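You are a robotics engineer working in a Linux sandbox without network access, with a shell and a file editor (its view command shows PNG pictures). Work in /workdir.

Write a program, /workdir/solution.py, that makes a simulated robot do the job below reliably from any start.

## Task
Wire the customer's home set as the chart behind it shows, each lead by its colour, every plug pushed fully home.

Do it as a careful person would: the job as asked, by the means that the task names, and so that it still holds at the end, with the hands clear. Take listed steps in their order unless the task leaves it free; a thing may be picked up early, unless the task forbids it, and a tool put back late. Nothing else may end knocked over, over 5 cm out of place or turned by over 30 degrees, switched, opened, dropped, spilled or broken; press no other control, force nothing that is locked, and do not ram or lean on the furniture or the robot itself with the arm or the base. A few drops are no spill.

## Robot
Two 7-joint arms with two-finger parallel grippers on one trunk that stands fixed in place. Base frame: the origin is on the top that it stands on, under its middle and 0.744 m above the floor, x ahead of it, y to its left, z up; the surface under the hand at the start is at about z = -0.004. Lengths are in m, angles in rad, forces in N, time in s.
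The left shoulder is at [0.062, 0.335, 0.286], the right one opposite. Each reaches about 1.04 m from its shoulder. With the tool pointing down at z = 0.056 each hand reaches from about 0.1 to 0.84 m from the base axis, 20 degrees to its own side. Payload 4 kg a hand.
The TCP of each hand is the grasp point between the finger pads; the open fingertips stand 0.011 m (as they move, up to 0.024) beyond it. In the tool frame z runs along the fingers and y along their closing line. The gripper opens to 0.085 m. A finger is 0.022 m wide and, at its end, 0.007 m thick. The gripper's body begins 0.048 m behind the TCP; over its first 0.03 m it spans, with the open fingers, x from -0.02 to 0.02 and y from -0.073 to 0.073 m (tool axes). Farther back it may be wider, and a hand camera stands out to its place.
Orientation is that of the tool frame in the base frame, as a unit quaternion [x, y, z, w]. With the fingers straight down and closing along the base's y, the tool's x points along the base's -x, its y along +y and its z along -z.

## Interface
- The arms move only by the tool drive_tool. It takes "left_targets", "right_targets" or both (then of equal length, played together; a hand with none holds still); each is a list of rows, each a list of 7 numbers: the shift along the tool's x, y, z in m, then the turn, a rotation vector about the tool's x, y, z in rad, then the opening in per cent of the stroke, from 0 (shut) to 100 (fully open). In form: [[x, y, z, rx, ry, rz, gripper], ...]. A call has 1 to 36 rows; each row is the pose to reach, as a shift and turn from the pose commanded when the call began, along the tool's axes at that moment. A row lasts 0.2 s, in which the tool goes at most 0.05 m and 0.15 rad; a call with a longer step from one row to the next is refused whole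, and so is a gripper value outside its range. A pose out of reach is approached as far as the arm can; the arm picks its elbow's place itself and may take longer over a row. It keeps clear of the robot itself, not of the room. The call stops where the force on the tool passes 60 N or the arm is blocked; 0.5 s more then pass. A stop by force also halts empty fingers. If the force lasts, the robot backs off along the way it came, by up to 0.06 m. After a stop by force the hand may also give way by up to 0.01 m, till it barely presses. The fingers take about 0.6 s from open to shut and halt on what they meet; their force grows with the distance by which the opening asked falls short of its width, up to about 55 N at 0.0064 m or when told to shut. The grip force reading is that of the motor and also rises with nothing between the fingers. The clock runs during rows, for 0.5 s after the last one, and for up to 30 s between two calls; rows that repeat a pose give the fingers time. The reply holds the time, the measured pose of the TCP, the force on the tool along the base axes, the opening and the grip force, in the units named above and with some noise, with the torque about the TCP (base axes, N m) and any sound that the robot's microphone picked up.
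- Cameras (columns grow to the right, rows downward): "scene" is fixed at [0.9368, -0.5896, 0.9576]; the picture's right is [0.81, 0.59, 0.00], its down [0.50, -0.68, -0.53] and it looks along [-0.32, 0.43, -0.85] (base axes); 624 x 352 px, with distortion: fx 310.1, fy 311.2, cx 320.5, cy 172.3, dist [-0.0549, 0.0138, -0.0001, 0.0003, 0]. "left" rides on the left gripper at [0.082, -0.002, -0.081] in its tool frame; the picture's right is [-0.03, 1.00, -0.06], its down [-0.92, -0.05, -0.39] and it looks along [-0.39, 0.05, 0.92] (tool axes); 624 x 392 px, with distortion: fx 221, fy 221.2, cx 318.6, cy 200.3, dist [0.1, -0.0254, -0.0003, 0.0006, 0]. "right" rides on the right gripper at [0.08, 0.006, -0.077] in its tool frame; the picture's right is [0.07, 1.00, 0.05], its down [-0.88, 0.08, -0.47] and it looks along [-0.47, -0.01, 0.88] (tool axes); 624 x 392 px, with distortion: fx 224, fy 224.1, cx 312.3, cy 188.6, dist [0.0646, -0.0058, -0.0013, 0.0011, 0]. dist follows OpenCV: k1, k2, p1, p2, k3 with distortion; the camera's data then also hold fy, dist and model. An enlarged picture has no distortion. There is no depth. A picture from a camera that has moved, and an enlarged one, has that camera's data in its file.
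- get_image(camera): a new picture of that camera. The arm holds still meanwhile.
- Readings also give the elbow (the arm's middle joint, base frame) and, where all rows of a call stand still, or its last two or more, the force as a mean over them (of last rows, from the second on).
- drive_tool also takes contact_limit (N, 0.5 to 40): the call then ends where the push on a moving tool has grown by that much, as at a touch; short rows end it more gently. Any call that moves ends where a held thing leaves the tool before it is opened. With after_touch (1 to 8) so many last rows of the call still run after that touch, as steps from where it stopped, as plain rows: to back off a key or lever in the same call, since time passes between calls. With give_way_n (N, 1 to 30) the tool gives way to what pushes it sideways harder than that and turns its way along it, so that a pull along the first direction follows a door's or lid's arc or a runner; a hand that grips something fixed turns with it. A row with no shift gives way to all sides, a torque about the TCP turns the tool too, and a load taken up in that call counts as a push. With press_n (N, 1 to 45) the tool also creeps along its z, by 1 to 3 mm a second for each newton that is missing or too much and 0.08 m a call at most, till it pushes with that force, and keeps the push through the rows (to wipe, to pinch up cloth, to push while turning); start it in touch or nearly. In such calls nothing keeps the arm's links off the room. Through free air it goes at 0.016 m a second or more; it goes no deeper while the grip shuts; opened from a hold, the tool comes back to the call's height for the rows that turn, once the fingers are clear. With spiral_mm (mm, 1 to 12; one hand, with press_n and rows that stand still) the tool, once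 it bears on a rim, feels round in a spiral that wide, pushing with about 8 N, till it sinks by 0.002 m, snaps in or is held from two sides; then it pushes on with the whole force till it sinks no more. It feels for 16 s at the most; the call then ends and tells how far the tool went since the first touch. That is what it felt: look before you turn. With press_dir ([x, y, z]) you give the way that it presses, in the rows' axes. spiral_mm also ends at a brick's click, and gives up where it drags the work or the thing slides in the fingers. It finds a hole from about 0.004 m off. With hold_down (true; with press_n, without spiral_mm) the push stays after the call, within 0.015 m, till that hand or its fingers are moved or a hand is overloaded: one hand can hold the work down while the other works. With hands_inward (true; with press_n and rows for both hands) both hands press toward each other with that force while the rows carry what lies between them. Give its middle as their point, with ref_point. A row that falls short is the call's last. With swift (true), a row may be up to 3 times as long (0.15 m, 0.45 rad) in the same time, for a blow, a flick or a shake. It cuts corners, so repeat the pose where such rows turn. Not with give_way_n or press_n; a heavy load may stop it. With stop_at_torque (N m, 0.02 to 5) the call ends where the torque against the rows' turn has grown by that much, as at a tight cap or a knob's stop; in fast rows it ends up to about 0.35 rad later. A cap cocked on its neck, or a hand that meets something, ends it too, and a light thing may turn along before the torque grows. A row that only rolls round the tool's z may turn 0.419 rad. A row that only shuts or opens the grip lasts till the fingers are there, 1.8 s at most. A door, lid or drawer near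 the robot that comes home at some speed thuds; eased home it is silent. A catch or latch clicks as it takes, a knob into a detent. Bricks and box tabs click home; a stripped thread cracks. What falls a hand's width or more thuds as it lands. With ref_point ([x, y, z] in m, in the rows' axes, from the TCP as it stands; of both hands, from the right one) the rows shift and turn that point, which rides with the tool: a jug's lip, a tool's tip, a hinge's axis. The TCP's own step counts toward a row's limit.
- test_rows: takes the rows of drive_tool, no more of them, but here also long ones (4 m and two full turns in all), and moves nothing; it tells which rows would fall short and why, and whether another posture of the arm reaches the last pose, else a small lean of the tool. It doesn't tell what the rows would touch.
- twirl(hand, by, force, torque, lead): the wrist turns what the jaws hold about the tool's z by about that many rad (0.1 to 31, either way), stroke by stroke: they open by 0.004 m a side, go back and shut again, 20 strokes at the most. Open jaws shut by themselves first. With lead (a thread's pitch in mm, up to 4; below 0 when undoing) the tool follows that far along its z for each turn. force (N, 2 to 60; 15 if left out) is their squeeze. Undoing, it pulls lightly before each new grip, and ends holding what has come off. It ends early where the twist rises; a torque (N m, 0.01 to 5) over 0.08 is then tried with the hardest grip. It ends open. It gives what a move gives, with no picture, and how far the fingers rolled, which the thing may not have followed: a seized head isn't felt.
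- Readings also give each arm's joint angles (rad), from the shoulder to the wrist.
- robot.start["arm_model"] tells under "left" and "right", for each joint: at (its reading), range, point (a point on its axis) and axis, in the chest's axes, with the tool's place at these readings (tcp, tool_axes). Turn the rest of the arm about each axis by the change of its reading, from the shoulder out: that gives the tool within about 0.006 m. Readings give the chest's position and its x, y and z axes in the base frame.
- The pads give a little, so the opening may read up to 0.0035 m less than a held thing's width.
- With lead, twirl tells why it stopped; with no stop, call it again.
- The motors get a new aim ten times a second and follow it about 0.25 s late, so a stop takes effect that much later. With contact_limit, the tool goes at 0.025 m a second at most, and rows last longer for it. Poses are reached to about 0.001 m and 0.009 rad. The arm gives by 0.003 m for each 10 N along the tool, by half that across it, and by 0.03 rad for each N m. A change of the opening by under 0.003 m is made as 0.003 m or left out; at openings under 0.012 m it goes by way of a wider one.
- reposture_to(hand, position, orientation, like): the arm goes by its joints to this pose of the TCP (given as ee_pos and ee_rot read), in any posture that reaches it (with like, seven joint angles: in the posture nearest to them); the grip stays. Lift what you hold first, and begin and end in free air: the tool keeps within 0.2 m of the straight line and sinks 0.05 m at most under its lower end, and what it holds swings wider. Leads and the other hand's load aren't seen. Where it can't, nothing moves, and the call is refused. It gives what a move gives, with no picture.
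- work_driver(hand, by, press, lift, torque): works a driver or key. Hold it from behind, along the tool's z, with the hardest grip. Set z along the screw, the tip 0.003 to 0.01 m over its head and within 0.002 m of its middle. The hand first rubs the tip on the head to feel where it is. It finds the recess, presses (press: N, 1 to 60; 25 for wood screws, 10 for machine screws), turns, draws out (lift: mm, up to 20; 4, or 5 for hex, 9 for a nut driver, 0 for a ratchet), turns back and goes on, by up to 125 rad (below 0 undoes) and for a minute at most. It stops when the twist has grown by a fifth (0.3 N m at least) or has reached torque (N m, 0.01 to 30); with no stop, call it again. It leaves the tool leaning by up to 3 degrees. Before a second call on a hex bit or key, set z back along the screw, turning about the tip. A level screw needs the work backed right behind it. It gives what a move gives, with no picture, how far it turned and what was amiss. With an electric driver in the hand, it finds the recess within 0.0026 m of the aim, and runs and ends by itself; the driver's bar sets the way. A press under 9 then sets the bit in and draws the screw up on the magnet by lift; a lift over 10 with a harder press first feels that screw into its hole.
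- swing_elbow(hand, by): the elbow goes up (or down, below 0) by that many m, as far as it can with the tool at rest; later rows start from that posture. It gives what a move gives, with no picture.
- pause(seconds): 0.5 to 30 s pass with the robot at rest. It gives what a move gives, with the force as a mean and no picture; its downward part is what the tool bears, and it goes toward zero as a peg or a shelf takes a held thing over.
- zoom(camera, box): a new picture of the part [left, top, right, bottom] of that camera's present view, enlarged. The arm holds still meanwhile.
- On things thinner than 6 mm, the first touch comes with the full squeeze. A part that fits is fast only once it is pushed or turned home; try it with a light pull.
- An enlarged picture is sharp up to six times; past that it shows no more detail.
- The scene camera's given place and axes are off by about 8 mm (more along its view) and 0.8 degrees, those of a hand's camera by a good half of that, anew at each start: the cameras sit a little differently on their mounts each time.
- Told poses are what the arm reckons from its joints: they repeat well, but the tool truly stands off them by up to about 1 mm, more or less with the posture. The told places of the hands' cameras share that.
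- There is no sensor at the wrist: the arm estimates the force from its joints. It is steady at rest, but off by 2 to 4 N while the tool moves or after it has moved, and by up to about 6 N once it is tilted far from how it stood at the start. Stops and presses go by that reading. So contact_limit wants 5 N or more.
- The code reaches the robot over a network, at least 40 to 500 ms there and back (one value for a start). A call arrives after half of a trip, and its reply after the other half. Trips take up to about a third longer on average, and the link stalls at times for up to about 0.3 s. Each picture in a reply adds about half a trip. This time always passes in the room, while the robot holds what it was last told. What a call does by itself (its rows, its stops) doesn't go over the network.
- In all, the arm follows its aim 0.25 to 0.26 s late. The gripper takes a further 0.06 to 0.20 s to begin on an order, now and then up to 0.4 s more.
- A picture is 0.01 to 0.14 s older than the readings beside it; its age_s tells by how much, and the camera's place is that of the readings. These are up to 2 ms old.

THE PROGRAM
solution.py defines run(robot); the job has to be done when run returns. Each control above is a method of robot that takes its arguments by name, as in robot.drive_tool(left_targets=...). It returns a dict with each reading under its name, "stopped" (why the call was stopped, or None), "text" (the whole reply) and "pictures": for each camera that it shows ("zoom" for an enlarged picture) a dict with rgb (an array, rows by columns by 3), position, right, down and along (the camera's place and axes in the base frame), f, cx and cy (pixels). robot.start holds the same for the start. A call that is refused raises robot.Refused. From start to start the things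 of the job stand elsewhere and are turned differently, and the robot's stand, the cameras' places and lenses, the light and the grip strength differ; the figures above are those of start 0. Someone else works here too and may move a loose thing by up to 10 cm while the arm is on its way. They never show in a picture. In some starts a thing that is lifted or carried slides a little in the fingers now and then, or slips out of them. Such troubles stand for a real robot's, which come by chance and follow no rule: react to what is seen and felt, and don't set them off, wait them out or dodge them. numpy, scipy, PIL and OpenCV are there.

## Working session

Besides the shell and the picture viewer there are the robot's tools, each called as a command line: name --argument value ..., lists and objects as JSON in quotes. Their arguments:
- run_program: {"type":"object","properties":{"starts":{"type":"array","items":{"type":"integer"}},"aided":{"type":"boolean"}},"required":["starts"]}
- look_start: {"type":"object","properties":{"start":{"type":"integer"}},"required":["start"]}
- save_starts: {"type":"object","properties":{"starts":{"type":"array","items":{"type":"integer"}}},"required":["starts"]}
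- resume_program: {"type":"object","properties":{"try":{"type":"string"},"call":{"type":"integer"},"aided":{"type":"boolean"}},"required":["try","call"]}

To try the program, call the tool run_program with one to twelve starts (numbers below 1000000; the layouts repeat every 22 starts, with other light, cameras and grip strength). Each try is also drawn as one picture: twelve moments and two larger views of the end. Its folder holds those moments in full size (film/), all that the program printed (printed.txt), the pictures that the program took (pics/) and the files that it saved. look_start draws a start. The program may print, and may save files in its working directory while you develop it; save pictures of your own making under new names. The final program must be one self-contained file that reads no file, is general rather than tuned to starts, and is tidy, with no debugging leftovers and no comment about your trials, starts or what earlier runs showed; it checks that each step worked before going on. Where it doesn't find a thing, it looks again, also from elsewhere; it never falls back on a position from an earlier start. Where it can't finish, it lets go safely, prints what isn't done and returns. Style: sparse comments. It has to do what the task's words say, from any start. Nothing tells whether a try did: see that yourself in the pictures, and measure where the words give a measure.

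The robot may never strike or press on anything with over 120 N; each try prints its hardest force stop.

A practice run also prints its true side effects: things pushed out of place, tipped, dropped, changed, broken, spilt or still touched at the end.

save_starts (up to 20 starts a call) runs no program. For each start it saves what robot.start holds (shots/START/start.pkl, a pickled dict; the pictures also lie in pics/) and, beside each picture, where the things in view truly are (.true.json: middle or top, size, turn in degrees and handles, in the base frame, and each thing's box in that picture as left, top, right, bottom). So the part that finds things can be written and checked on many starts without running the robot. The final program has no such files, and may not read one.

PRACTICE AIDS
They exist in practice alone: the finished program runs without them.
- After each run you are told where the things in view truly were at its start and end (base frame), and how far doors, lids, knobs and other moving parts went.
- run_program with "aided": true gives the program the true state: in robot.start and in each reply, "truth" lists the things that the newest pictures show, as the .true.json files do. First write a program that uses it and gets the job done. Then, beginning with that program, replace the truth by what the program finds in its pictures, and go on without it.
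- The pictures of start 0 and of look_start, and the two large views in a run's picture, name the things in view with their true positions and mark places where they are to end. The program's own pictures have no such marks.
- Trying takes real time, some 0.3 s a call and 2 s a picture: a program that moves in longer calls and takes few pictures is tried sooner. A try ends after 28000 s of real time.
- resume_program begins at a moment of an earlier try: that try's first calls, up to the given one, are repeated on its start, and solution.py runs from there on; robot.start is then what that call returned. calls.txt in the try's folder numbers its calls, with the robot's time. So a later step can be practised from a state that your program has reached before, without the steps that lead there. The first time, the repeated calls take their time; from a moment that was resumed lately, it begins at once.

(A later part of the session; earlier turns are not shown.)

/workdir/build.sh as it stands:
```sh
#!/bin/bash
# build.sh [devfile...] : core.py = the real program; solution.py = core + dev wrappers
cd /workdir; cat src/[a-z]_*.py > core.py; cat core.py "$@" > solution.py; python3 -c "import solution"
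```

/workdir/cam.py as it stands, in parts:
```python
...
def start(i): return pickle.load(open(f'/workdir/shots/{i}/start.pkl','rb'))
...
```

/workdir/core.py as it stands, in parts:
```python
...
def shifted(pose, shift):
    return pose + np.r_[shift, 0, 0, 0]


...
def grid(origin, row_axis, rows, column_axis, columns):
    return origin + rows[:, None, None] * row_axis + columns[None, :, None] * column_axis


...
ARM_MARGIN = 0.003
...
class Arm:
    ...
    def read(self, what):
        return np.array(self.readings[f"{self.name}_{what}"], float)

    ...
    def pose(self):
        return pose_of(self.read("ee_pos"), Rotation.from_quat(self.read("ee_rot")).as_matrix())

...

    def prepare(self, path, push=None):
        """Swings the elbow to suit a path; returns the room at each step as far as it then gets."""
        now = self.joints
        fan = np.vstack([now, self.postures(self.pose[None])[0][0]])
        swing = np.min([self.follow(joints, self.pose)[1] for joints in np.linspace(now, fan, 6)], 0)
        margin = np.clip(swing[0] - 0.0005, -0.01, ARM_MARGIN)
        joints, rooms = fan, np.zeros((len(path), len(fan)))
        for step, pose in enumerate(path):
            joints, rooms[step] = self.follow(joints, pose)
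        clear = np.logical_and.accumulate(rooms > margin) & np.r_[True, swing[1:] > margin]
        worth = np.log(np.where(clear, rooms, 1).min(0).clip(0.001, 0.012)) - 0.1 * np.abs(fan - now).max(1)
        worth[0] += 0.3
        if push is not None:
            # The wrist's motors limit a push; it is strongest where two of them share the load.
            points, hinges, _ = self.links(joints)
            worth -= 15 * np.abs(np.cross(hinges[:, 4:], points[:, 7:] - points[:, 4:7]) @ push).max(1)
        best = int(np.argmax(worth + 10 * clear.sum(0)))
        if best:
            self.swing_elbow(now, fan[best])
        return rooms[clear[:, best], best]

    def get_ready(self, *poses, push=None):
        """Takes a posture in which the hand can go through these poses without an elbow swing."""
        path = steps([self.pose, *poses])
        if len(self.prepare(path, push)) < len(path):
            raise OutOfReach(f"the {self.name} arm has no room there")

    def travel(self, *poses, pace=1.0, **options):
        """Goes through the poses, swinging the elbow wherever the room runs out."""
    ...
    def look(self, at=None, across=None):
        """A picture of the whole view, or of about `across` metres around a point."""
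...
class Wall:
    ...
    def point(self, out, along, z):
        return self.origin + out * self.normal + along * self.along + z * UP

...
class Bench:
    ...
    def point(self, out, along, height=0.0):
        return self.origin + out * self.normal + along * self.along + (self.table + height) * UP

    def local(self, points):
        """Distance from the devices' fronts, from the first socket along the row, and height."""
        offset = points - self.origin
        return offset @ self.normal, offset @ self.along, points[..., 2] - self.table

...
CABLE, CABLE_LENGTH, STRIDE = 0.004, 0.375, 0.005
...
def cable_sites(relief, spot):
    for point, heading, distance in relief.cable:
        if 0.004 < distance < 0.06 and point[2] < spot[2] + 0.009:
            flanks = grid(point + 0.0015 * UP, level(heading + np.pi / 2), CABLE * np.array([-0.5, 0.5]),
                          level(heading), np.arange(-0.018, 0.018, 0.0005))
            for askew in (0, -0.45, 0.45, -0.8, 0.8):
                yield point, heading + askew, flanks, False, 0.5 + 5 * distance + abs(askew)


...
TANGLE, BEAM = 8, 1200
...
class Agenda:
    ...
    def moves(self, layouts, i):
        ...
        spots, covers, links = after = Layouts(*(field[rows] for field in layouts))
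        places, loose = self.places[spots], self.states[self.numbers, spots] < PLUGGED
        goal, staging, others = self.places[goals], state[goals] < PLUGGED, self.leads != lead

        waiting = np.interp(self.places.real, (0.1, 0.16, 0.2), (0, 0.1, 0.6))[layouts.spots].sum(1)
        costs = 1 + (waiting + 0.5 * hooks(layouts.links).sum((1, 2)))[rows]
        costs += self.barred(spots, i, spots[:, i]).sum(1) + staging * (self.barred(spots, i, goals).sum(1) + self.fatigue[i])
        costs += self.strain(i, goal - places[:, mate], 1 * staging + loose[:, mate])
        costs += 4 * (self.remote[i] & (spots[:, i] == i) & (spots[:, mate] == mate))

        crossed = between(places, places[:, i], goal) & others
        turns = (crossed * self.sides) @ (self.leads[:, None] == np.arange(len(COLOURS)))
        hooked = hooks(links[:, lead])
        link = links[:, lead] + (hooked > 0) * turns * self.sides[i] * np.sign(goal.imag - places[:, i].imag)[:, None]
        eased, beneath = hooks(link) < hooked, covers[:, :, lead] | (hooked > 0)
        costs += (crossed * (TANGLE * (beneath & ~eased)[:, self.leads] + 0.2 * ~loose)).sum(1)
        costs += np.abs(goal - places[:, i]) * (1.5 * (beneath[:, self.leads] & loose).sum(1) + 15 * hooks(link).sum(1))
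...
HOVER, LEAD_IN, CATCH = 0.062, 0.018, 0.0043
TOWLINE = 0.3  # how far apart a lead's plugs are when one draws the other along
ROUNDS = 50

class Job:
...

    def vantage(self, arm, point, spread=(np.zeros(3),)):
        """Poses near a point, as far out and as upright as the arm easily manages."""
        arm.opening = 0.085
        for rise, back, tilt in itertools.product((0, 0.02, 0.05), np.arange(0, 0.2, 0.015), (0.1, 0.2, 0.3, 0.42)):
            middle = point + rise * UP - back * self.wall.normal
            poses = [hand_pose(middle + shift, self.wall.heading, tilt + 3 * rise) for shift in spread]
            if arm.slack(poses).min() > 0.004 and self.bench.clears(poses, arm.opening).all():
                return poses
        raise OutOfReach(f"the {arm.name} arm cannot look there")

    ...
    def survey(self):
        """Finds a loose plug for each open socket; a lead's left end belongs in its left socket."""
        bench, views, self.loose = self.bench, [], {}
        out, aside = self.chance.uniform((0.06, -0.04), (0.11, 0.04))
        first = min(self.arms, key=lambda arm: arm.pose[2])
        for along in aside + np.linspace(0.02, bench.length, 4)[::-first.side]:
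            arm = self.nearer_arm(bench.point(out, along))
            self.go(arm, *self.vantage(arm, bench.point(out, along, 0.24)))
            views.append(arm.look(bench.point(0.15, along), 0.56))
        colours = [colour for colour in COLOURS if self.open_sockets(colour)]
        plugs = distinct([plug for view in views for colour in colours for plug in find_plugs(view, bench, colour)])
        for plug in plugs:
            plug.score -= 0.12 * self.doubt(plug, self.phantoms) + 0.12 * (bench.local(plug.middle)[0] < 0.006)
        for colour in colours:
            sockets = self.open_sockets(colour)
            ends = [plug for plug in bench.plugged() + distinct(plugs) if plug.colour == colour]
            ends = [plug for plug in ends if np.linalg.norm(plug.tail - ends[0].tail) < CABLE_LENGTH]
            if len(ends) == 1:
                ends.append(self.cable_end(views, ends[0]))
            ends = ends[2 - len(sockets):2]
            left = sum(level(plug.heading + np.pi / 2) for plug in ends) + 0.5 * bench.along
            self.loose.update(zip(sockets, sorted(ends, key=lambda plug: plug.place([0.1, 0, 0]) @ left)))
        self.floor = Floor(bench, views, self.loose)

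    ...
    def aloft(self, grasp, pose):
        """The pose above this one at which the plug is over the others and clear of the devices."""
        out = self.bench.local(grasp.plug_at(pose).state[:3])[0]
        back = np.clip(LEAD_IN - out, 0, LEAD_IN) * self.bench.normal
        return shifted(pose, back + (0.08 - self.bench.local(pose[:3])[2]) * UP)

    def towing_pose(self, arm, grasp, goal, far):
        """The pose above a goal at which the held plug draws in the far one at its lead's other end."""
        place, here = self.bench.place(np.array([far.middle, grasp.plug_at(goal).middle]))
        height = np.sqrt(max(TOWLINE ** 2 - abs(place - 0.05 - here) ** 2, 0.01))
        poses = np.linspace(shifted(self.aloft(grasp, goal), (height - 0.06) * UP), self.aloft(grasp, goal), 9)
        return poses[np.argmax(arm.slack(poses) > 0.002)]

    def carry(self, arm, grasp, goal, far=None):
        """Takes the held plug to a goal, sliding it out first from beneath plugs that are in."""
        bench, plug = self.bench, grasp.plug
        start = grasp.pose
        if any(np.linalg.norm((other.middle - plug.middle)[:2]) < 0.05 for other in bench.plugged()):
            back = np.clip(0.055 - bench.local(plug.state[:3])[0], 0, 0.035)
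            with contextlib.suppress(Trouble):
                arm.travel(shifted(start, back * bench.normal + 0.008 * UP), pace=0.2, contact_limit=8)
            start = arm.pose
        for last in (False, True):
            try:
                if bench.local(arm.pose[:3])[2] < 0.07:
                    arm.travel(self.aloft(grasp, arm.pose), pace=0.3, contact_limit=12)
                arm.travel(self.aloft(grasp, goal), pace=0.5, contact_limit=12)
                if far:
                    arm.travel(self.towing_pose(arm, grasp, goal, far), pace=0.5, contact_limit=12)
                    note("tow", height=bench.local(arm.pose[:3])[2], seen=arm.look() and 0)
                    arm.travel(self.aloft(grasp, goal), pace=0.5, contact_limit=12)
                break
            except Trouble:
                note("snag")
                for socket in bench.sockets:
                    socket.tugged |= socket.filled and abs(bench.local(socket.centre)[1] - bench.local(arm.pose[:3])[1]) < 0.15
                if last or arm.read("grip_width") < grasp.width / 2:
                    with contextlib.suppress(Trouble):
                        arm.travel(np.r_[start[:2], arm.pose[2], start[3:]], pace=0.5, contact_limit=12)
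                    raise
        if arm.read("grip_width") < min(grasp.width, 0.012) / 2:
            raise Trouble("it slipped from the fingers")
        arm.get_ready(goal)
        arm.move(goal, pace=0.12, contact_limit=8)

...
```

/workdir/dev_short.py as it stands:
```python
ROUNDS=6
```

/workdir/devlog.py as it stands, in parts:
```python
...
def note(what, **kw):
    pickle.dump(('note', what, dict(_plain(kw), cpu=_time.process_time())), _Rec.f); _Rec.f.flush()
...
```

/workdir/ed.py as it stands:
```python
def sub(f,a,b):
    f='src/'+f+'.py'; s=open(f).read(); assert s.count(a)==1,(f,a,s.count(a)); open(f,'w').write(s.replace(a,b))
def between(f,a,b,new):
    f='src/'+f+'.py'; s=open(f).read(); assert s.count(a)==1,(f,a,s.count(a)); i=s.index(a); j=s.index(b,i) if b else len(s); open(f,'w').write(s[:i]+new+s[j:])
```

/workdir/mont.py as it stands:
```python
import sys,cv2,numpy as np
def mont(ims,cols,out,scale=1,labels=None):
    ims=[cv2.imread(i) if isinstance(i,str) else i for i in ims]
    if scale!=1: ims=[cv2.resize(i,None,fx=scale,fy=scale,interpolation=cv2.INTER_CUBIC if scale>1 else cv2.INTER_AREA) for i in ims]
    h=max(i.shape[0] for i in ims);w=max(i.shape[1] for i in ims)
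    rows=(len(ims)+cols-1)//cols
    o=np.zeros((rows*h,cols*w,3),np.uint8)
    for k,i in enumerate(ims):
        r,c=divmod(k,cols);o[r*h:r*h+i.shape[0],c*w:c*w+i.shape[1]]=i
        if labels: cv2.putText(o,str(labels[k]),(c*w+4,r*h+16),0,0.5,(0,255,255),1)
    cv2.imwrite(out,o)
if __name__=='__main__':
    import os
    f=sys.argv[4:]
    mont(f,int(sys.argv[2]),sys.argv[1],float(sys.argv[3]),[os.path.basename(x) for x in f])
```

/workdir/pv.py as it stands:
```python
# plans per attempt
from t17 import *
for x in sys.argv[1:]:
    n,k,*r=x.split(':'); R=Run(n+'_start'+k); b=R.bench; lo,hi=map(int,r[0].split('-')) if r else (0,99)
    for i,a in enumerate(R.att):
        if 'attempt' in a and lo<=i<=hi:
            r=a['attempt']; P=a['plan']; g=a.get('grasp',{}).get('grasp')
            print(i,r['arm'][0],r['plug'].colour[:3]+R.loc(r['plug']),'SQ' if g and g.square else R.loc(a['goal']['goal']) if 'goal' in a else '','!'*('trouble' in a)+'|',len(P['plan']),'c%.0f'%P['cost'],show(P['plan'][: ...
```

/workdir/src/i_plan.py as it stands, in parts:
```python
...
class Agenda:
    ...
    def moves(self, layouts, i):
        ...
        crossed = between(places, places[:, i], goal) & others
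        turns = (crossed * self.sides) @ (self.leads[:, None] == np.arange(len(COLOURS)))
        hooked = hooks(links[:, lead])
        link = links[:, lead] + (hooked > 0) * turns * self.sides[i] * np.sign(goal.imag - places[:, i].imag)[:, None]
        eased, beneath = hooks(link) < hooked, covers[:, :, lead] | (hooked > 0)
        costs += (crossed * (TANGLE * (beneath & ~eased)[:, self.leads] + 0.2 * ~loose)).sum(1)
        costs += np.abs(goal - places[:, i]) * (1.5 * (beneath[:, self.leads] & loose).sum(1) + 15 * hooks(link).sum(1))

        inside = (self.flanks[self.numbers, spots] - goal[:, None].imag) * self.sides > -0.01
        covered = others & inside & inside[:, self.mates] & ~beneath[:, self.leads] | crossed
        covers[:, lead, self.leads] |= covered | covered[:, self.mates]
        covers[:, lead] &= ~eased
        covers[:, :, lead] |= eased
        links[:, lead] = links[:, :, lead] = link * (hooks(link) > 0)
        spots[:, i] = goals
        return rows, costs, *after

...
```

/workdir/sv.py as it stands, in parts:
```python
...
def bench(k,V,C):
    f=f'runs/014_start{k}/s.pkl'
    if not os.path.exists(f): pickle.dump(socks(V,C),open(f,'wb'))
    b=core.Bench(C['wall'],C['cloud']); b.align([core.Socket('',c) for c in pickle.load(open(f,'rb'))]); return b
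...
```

```bash
cd /workdir && cat > e4.py <<'EOF'
from ed import *
P='i_plan'; J='j_job'
sub(P,"costs += 4 * (self.remote[i] & (spots[:, i] == i) & (spots[:, mate] == mate))","costs += TANGLE * (self.remote[i] & (spots[:, [i, mate]] == [i, mate]).all(1) & loose[:, mate])")
sub(J,"spread=(np.zeros(3),)):","spread=(np.zeros(3),), tilts=(0.1, 0.2, 0.3, 0.42)):")
sub(J,"np.arange(0, 0.2, 0.015), (0.1, 0.2, 0.3, 0.42)):","np.arange(0, 0.2, 0.015), tilts):")
sub(J,"self.vantage(arm, bench.point(out, along, 0.24)))","self.vantage(arm, bench.point(out, along, 0.24), tilts=(0.28, 0.42)))")
sub(J,"uniform((0.06, -0.04), (0.11, 0.04))","uniform((0.06, -0.04), (0.1, 0.04))")
sub(J,"arm.look(bench.point(0.15, along), 0.56)","arm.look(bench.point(0.14, along), 0.56)")
between(J,"    def towing_pose(","    def carry(",'''    def tow(self, arm, far):
        """Draws in the far plug at the other end of the held one's lead, by lifting the lead high."""
        start, (out, along, _) = arm.pose, self.bench.local(arm.pose[:3])
        back = self.bench.local(far.middle)[0] - 0.26 - out
        high = np.r_[self.bench.point(out, along, 0.32), start[3:]]
        try:
            arm.travel(high, shifted(high, back * self.bench.normal), pace=0.5, contact_limit=12)
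            note("tow", height=self.bench.local(arm.pose[:3])[2], seen=arm.look() and 0)
        finally:
            arm.travel(np.r_[start[:2], arm.pose[2:]], start, pace=0.5)

''')
sub(J,'''                if far:
                    arm.travel(self.towing_pose(arm, grasp, goal, far), pace=0.5, contact_limit=12)
                    note("tow", height=bench.local(arm.pose[:3])[2], seen=arm.look() and 0)
                    arm.travel(self.aloft(grasp, goal), pace=0.5, contact_limit=12)
''','')
sub(J,'''        if arm.read("grip_width") < min(grasp.width, 0.012) / 2:
''','''        if far:
            self.tow(arm, far)
        if arm.read("grip_width") < min(grasp.width, 0.012) / 2:
''')
sub(J,"TOWLINE = 0.3  # how far apart a lead's plugs are when one draws the other along\n","")
sub('c_arm',"def prepare(self, path, push=None):","def prepare(self, path, push=None, margin=ARM_MARGIN):")
sub('c_arm',"margin = np.clip(swing[0] - 0.0005, -0.01, ARM_MARGIN)","margin = np.clip(swing[0] - 0.0005, -0.01, margin)")
sub('c_arm',"if len(self.prepare(path, push)) < len(path):","if all(len(self.prepare(path, push, margin)) < len(path) for margin in (ARM_MARGIN, ARM_MARGIN / 2)):")
sub('h_grasp','''            flanks = grid(point + 0.0015''','''            point = np.r_[point[:2], max(point[2] - CABLE, relief.table + CABLE / 2)]
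            flanks = grid(point + 0.0015''')
EOF
python3 e4.py && ./build.sh devlog.py dev_short.py && python3 t17.py 022:2:0,1
```

```text
2 L2 0 l 20 c34.0 5>42 8>48 4 5 7 2>20 0>4 10 3>14 11 9>58 9 6 8 2>10 0 3 2 1>10 1 | gre<blu [] [9. 9.]
2 L2 1 r 23 c30.9 4>32 8>42 7>36 2>20 0>2 3>16 9>60 10 8>50 11 9 5>40 4 7>44 5 6 7 8 2>12 0 3 2 1 | gre<blu [] [8. 8.]
```

run_program --starts '[2,7,21]' --aided true

```text
start 2: the program ran to its end; ended at 651 s after 275 calls; force stops 0; side effects: none; picture: runs/023_start2/film.png
truly, at the start (base frame, m): green lead middle [0.86, -0.142, -0.008]; green plug middle [0.805, -0.235, -0.003], turned 98.0 degrees; green plug middle [0.73, -0.162, -0.003], turned 131.0 degrees; black lead middle [0.844, -0.322, -0.007]; black plug middle [0.728, -0.372, -0.004], turned 116.0 degrees; black plug middle [0.747, -0.26, -0.004], turned 78.0 degrees; red lead middle [0.726, -0.036, -0.007]; red plug middle [0.658, -0.011, -0.003], turned 24.0 degrees; red plug middle [0.644, 0.083, -0.003], turned 39.0 degrees; yellow lead middle [0.784, 0.206, -0.007]; yellow plug middle [0.661, 0.143, -0.003], turned 116.0 degrees; yellow plug middle [0.712, 0.197, -0.003], turned 122.0 degrees; blue lead middle [0.708, -0.169, -0.005]; blue plug middle [0.604, -0.172, -0.003], turned 71.0 degrees; blue plug middle [0.605, -0.13, -0.003], turned 56.0 degrees; white lead middle [0.708, 0.379, -0.007]
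truly, at the end (base frame, m): green lead middle [0.738, -0.061, -0.001]; green plug middle [0.745, -0.196, -0.003], turned 160.0 degrees; green plug middle [0.626, -0.115, -0.002], turned 133.0 degrees; black lead middle [0.752, -0.275, -0.007]; black plug middle [0.643, -0.3, -0.004], turned 97.0 degrees; black plug middle [0.643, -0.246, -0.004], turned 94.0 degrees; red lead middle [0.744, -0.046, -0.007]; red plug middle [0.626, -0.066, -0.003], turned 81.0 degrees; red plug middle [0.643, -0.015, -0.003], turned 89.0 degrees; yellow lead middle [0.784, 0.206, -0.007]; yellow plug middle [0.661, 0.143, -0.003], turned 116.0 degrees; yellow plug middle [0.712, 0.197, -0.003], turned 122.0 degrees; blue lead middle [0.715, -0.097, -0.003]; blue plug middle [0.604, -0.174, -0.003], turned 96.0 degrees; blue plug middle [0.624, 0.011, 0.0], turned 48.0 degrees; white lead middle [0.708, 0.379, -0.007]
Not done: the green plug is not home in socket 1.
Not done: the black plug is not home in socket 2.
Not done: the green plug is not home in socket 3.
Not done: the black plug is not home in socket 4.
Not done: the red plug is not home in socket 5.
Not done: the red plug is not home in socket 6.
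Not done: the yellow plug is not home in socket 7.
Not done: the blue plug is not home in socket 8.
Not done: the blue plug is not home in socket 9.
Not done: the yellow plug is not home in socket 10.
Not done: the white plug is not home in socket 11.
Not done: the white plug is not home in socket 12.

start 7: the program ran to its end; ended at 566 s after 273 calls; force stops 0; side effects: none; picture: runs/023_start7/film.png
truly, at the start (base frame, m): green lead middle [0.807, -0.253, 0.002]; green plug middle [0.703, -0.333, 0.005], turned 116.0 degrees; green plug middle [0.697, -0.209, 0.005], turned 87.0 degrees; black lead middle [0.738, -0.483, 0.002]; black plug middle [0.673, -0.367, 0.005], turned 21.0 degrees; black plug middle [0.766, -0.384, 0.005], turned 12.0 degrees; red lead middle [0.74, 0.032, 0.002]; red plug middle [0.621, -0.009, 0.005], turned 91.0 degrees; red plug middle [0.641, 0.068, 0.005], turned 97.0 degrees; yellow lead middle [0.79, 0.136, 0.002]; yellow plug middle [0.677, 0.176, 0.005], turned 64.0 degrees; yellow plug middle [0.711, 0.195, 0.005], turned 74.0 degrees; blue lead middle [0.758, -0.153, 0.002]; blue plug middle [0.646, -0.165, 0.005], turned 67.0 degrees; blue plug middle [0.662, -0.087, 0.005], turned 54.0 degrees; white lead middle [0.737, 0.445, 0.002]
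truly, at the end (base frame, m): green lead middle [0.708, -0.269, 0.008]; green plug middle [0.621, -0.333, 0.005], turned 102.0 degrees; green plug middle [0.582, -0.238, 0.032], turned 84.0 degrees; black lead middle [0.715, -0.476, 0.002]; black plug middle [0.603, -0.414, 0.005], turned 56.0 degrees; black plug middle [0.705, -0.36, 0.005], turned 20.0 degrees; red lead middle [0.74, 0.032, 0.002]; red plug middle [0.621, -0.009, 0.005], turned 91.0 degrees; red plug middle [0.641, 0.068, 0.005], turned 97.0 degrees; yellow lead middle [0.79, 0.136, 0.002]; yellow plug middle [0.677, 0.176, 0.005], turned 64.0 degrees; yellow plug middle [0.711, 0.195, 0.005], turned 74.0 degrees; blue lead middle [0.76, -0.105, 0.002]; blue plug middle [0.644, -0.164, 0.005], turned 90.0 degrees; blue plug middle [0.659, -0.05, 0.005], turned 73.0 degrees; white lead middle [0.737, 0.445, 0.002]
Not done: the green plug is not home in socket 1.
Not done: the black plug is not home in socket 2.
Not done: the black plug is not home in socket 4.
Not done: the red plug is not home in socket 5.
Not done: the red plug is not home in socket 6.
Not done: the yellow plug is not home in socket 7.
Not done: the blue plug is not home in socket 8.
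Not done: the blue plug is not home in socket 9.
Not done: the yellow plug is not home in socket 10.
Not done: the white plug is not home in socket 11.
Not done: the white plug is not home in socket 12.

start 21: the program ran to its end; ended at 588 s after 280 calls; force stops 0; side effects: none; picture: runs/023_start21/film.png
truly, at the start (base frame, m): green lead middle [0.779, -0.418, -0.006]; green plug middle [0.755, -0.545, -0.002], turned 156.0 degrees; green plug middle [0.641, -0.419, -0.002], turned 101.0 degrees; black lead middle [0.669, -0.637, -0.006]; black plug middle [0.558, -0.572, -0.002], turned 53.0 degrees; black plug middle [0.605, -0.58, -0.002], turned 75.0 degrees; red lead middle [0.858, -0.276, -0.005]; red plug middle [0.72, -0.299, -0.002], turned 93.0 degrees; red plug middle [0.783, -0.233, -0.001], turned 97.0 degrees; yellow lead middle [0.784, -0.121, -0.006]; yellow plug middle [0.668, -0.045, -0.002], turned 45.0 degrees; yellow plug middle [0.774, -0.02, -0.002], turned 34.0 degrees; blue lead middle [0.767, -0.23, -0.006]; blue plug middle [0.655, -0.253, -0.002], turned 87.0 degrees; blue plug middle [0.658, -0.197, -0.002], turned 87.0 degrees; white lead middle [0.819, 0.182, -0.006]
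truly, at the end (base frame, m): green lead middle [0.718, -0.482, -0.006]; green plug middle [0.607, -0.534, -0.002], turned 105.0 degrees; green plug middle [0.612, -0.458, -0.002], turned 98.0 degrees; black lead middle [0.669, -0.637, -0.006]; black plug middle [0.558, -0.572, -0.002], turned 53.0 degrees; black plug middle [0.605, -0.58, -0.002], turned 75.0 degrees; red lead middle [0.728, -0.386, 0.002]; red plug middle [0.587, -0.369, 0.025], turned 79.0 degrees; red plug middle [0.71, -0.268, 0.001], turned 32.0 degrees; yellow lead middle [0.782, -0.07, -0.006]; yellow plug middle [0.667, -0.044, -0.002], turned 58.0 degrees; yellow plug middle [0.7, 0.0, -0.002], turned 69.0 degrees; blue lead middle [0.778, -0.212, -0.006]; blue plug middle [0.655, -0.253, -0.002], turned 87.0 degrees; blue plug middle [0.685, -0.133, -0.002], turned 72.0 degrees; white lead middle [0.819, 0.182, -0.006]
Not done: the green plug is not home in socket 1.
Not done: the black plug is not home in socket 2.
Not done: the green plug is not home in socket 3.
Not done: the black plug is not home in socket 4.
Not done: the red plug is not home in socket 6.
Not done: the yellow plug is not home in socket 7.
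Not done: the blue plug is not home in socket 8.
Not done: the blue plug is not home in socket 9.
Not done: the yellow plug is not home in socket 10.
Not done: the white plug is not home in socket 11.
Not done: the white plug is not home in socket 12.
```

```bash
cd /workdir && python3 rv.py 023 | cut -c1-140 | grep -E "TOW|HAUL|!!"; python3 pv.py 023:2 023:7 023:21; python3 ov.py 023:2:0,5 023:7:5 023:21:5
```

```text
3 n180 r green(139,284|6) s0.9>2!260 i0.9 z6 st14(56,266|3) c2.0 t0.30 TOW319 CAUGHT[ 0.6  0.8 -1.7] w14.4
3 n186 r black(111,54|-57) s0.5>1!-19 i0.6 z6 st11(65,-25|-4) c2.0 t0.30 TOW319 w11.2
4 n221 r black(67,-26|-28) s0.8>1!0 i0.8 z5 st11(49,1|-2) c1.5 t0.08 TOW319 w11.2
0 n91 r green(75,216|21) s0.9>2!180 i0.8 z6 st14(65,173|2) c1.5 t0.08 TOW319 w14.8
1 n123 r green(182,119|74) s0.7>0!100 i0.8 z6 st14 c3.4 t0.68 w27.6 !! the fingers closed to 0.0276 m
0 l red(82,368|-66) (51,316|-5) | 21 c33 4>32 5>38 8>46 7 2>20 0>4 3>16 10 9>58 0 | gre<blu
1 l red(71,460|-42) (69,367|-4) | 20 c31 5>36 8>46 7 2>20 0>4 3>16 4 9>58 0 1>8 | gre<blu
2 r blu(29,250|-34) (34,447|-1) | 18 c28 8>46 7 2>26 0>18 1>6 3>14 9>58 10 0 1 | gre<blu
3 r gre(139,284|6) (56,266|3) | 18 c29 2>26 0>18 3>14 1>8 9>60 10 8 6>46 7 0 | gre<blu blu>red
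4 r bla(166,120|-13) (62,136|0) | 19 c38 3>14 0>10 1>6 9>60 10 0 2>10 4 7>32 3 | gre=blu gre>red blu>red
5 r bla(141,9|58) (62,81|3) | 19 c37 1>8 0>4 9>58 3>18 2>14 10 0 4 7>32 3 | gre=blu gre>red blu>red
0 r gre(125,216|3) (64,153|0) | 22 c27 2>16 1>-2 3>6 3 8>36 7>30 4 0>2 6>54 1 | 
1 r gre(66,154|17) SQ | 21 c27 2 1>0 3>12 3 0>4 6>54 9 10 8>36 11>72 | 
2 r gre(135,86|41) (65,85|3) | 20 c27 0>8 1>0 3>12 3 1>12 0 8>36 7>30 4 8>44 | gre>blu
3 r bla(111,54|-57) (65,-25|-4) | 20 c24 1>-2 3>4 6>54 8>36 7>30 4 9 10 8>44 3 | 
4 r bla(67,-26|-28) (49,1|-2) | 20 c24 1>0 3>4 8>36 7>30 4 6>54 9 10 3 8>44 | 
5 r blu(76,332|-29) (69,367|-2) | 19 c23 8>36 1>-4 3>4 7>30 4 3 0 1 6>54 9 | 
0 r gre(75,216|21) (65,173|2) | 20 c24 2>18 0>10 4 5>34 9>64 6>52 0 9 5 3>14 | blu<red
1 r gre(182,119|74)  !| 19 c22 0>10 4 5>34 9>64 6>52 9 5 8>48 7 6 | blu<red
2 r gre(176,131|70) (67,99|18) | 19 c22 0>10 4 5>32 9>64 6>52 5 9 8>48 7 10 | blu<red
3 r red(130,349|14) SQ | 18 c20 4 5>32 9>64 5 6>52 8>48 7 9 0 3>12 | blu<red
4 l yel(128,632|-44) (52,638|-3) | 16 c17 9>64 6>52 8>48 7 5 0 9 6 3>12 2>8 | gre<red
5 r blu(49,437|7) (64,503|0) | 15 c16 8>50 7 5 6>54 9 0 3>12 10 6 2>8 | gre<red
```

View /workdir/v/a.png

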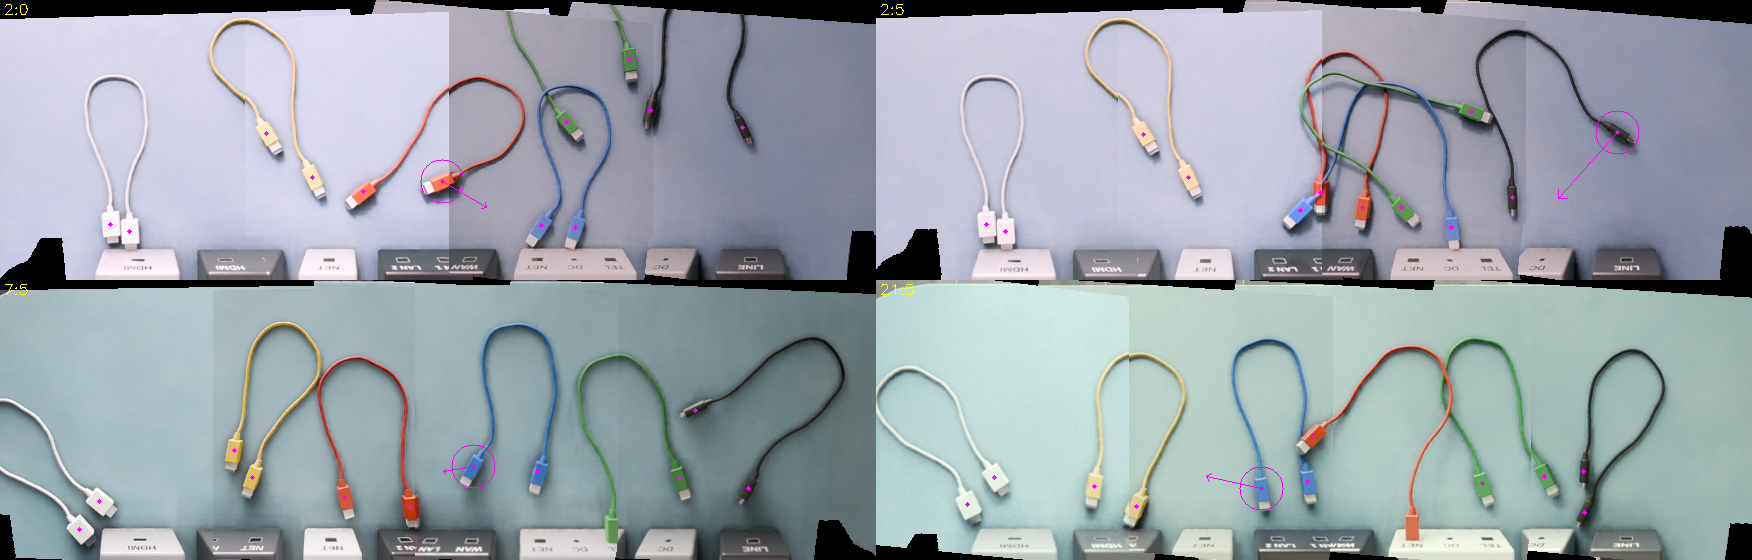

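```bash
cd /workdir && cat > e5.py <<'EOF'
from ed import *
P='i_plan'; J='j_job'
sub(P,'''        costs += TANGLE * (self.remote[i] & (spots[:, [i, mate]] == [i, mate]).all(1) & loose[:, mate])
''','')
sub(P,'''
        inside = (self.flanks''','''        untouched = (spots[:, [i, mate]] == [i, mate]).all(1) & loose[:, mate]
        costs += untouched * (TANGLE * self.remote[i] + 2 * self.remote[mate] * beneath.any(1))

        inside = (self.flanks''')
EOF
python3 e5.py && ./build.sh devlog.py && python3 t17.py 023:2:0,3; sed -n 55,100p src/i_plan.py
```

```text
2 L2 0 r 23 c39.3 3>8 1>2 9>58 10 11 4>32 5>38 8>44 4 9 5 7>38 2>20 0>12 2 8>50 7 6 8 3 0>6 1 0 | gre<blu [] [10.  9.]
2 L2 3 r 17 c35.3 7 2>26 0>2 3>22 2 0 1>10 10 3 4 11 9>58 9 5 6 1 8 | gre<blu blu>red [] [10.  7.]

    def strain(self, i, span, loose_ends):
        """What it costs if plug i comes to lie that far from its mate."""
        return (TANGLE * over(0.025, span.imag * self.sides[i], 0.04) + 30 * np.maximum(np.abs(span) - 0.24, 0)
                + 4 * np.maximum(np.abs(span.imag) - 0.13, 0) * loose_ends)

    def barred(self, spots, i, at):
        return self.bars[spots, spots[:, self.mates], at[:, None]] * (self.leads != self.leads[i])

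    def moves(self, layouts, i):
        """Each move of plug i: the layout that it starts from, its cost, and the layout that it leaves."""
        mate, lead, state, lanes = self.mates[i], self.leads[i], self.states[i], self.places.imag
        here, home = lanes[:, None], lanes[self.homes[i]]
        allowed = self.ways & (np.abs(lanes - (here + home) / 2) < np.abs(here - home) / 2 + 0.11)
        allowed &= (state[:, None] < PLUGGED) & ((np.abs(lanes - here) > 0.025) | (state[:, None] == AWKWARD))
        allowed[:, self.homes[i]] = state == READY
        rows, goals = np.nonzero(allowed[layouts.spots[:, i]])
        spots, covers, links = after = Layouts(*(field[rows] for field in layouts))
        places, loose = self.places[spots], self.states[self.numbers, spots] < PLUGGED
        goal, staging, others = self.places[goals], state[goals] < PLUGGED, self.leads != lead

        waiting = np.interp(self.places.real, (0.1, 0.16, 0.2), (0, 0.1, 0.6))[layouts.spots].sum(1)
        costs = 1 + (waiting + 0.5 * hooks(layouts.links).sum((1, 2)))[rows]
        costs += self.barred(spots, i, spots[:, i]).sum(1) + staging * (self.barred(spots, i, goals).sum(1) + self.fatigue[i])
        costs += self.strain(i, goal - places[:, mate], 1 * staging + loose[:, mate])

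        crossed = between(places, places[:, i], goal) & others
        turns = (crossed * self.sides) @ (self.leads[:, None] == np.arange(len(COLOURS)))
        hooked = hooks(links[:, lead])
        link = links[:, lead] + (hooked > 0) * turns * self.sides[i] * np.sign(goal.imag - places[:, i].imag)[:, None]
        eased, beneath = hooks(link) < hooked, covers[:, :, lead] | (hooked > 0)
        costs += (crossed * (TANGLE * (beneath & ~eased)[:, self.leads] + 0.2 * ~loose)).sum(1)
        costs += np.abs(goal - places[:, i]) * (1.5 * (beneath[:, self.leads] & loose).sum(1) + 15 * hooks(link).sum(1))
        untouched = (spots[:, [i, mate]] == [i, mate]).all(1) & loose[:, mate]
        costs += untouched * (TANGLE * self.remote[i] + 2 * self.remote[mate] * beneath.any(1))

        inside = (self.flanks[self.numbers, spots] - goal[:, None].imag) * self.sides > -0.01
        covered = others & inside & inside[:, self.mates] & ~beneath[:, self.leads] | crossed
        covers[:, lead, self.leads] |= covered | covered[:, self.mates]
        covers[:, lead] &= ~eased
        covers[:, :, lead] |= eased
        links[:, lead] = links[:, :, lead] = link * (hooks(link) > 0)
        spots[:, i] = goals
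        return rows, costs, *after

    def outlook(self, spots, covers, links):
```

```bash
cd /workdir && cat > e6.py <<'EOF'
from ed import *
P='i_plan'
between(P,'        untouched = ','        covers[:, lead, self.leads] |=','''
        inside = (self.flanks[self.numbers, spots] - goal[:, None].imag) * self.sides > -0.01
        inside &= inside[:, self.mates] & others
        untouched = (spots[:, [i, mate]] == [i, mate]).all(1) & loose[:, mate]
        costs += untouched * (TANGLE * self.remote[i] + 3 * self.remote[mate] * (inside & beneath[:, self.leads]).any(1))

        covered = inside & ~beneath[:, self.leads] | crossed
''')
EOF
python3 e6.py && ./build.sh devlog.py && python3 t17.py 023:2:0,3; cp -r src v/src_024
```

```text
2 L2 0 l 21 c33.2 4>32 5>38 8>46 7 2>20 0>4 3>16 10 9>58 0 1>8 11 4 5 9 6 8 2>12 3 2 1 | gre<blu [] [10.  9.]
2 L2 3 r 19 c31.9 3>8 1>2 9>60 8 10 11 6>46 7 2>22 0>12 2 3 4 5 0>6 9 6 1 0 | gre<blu blu>red [] [10.  7.]
```

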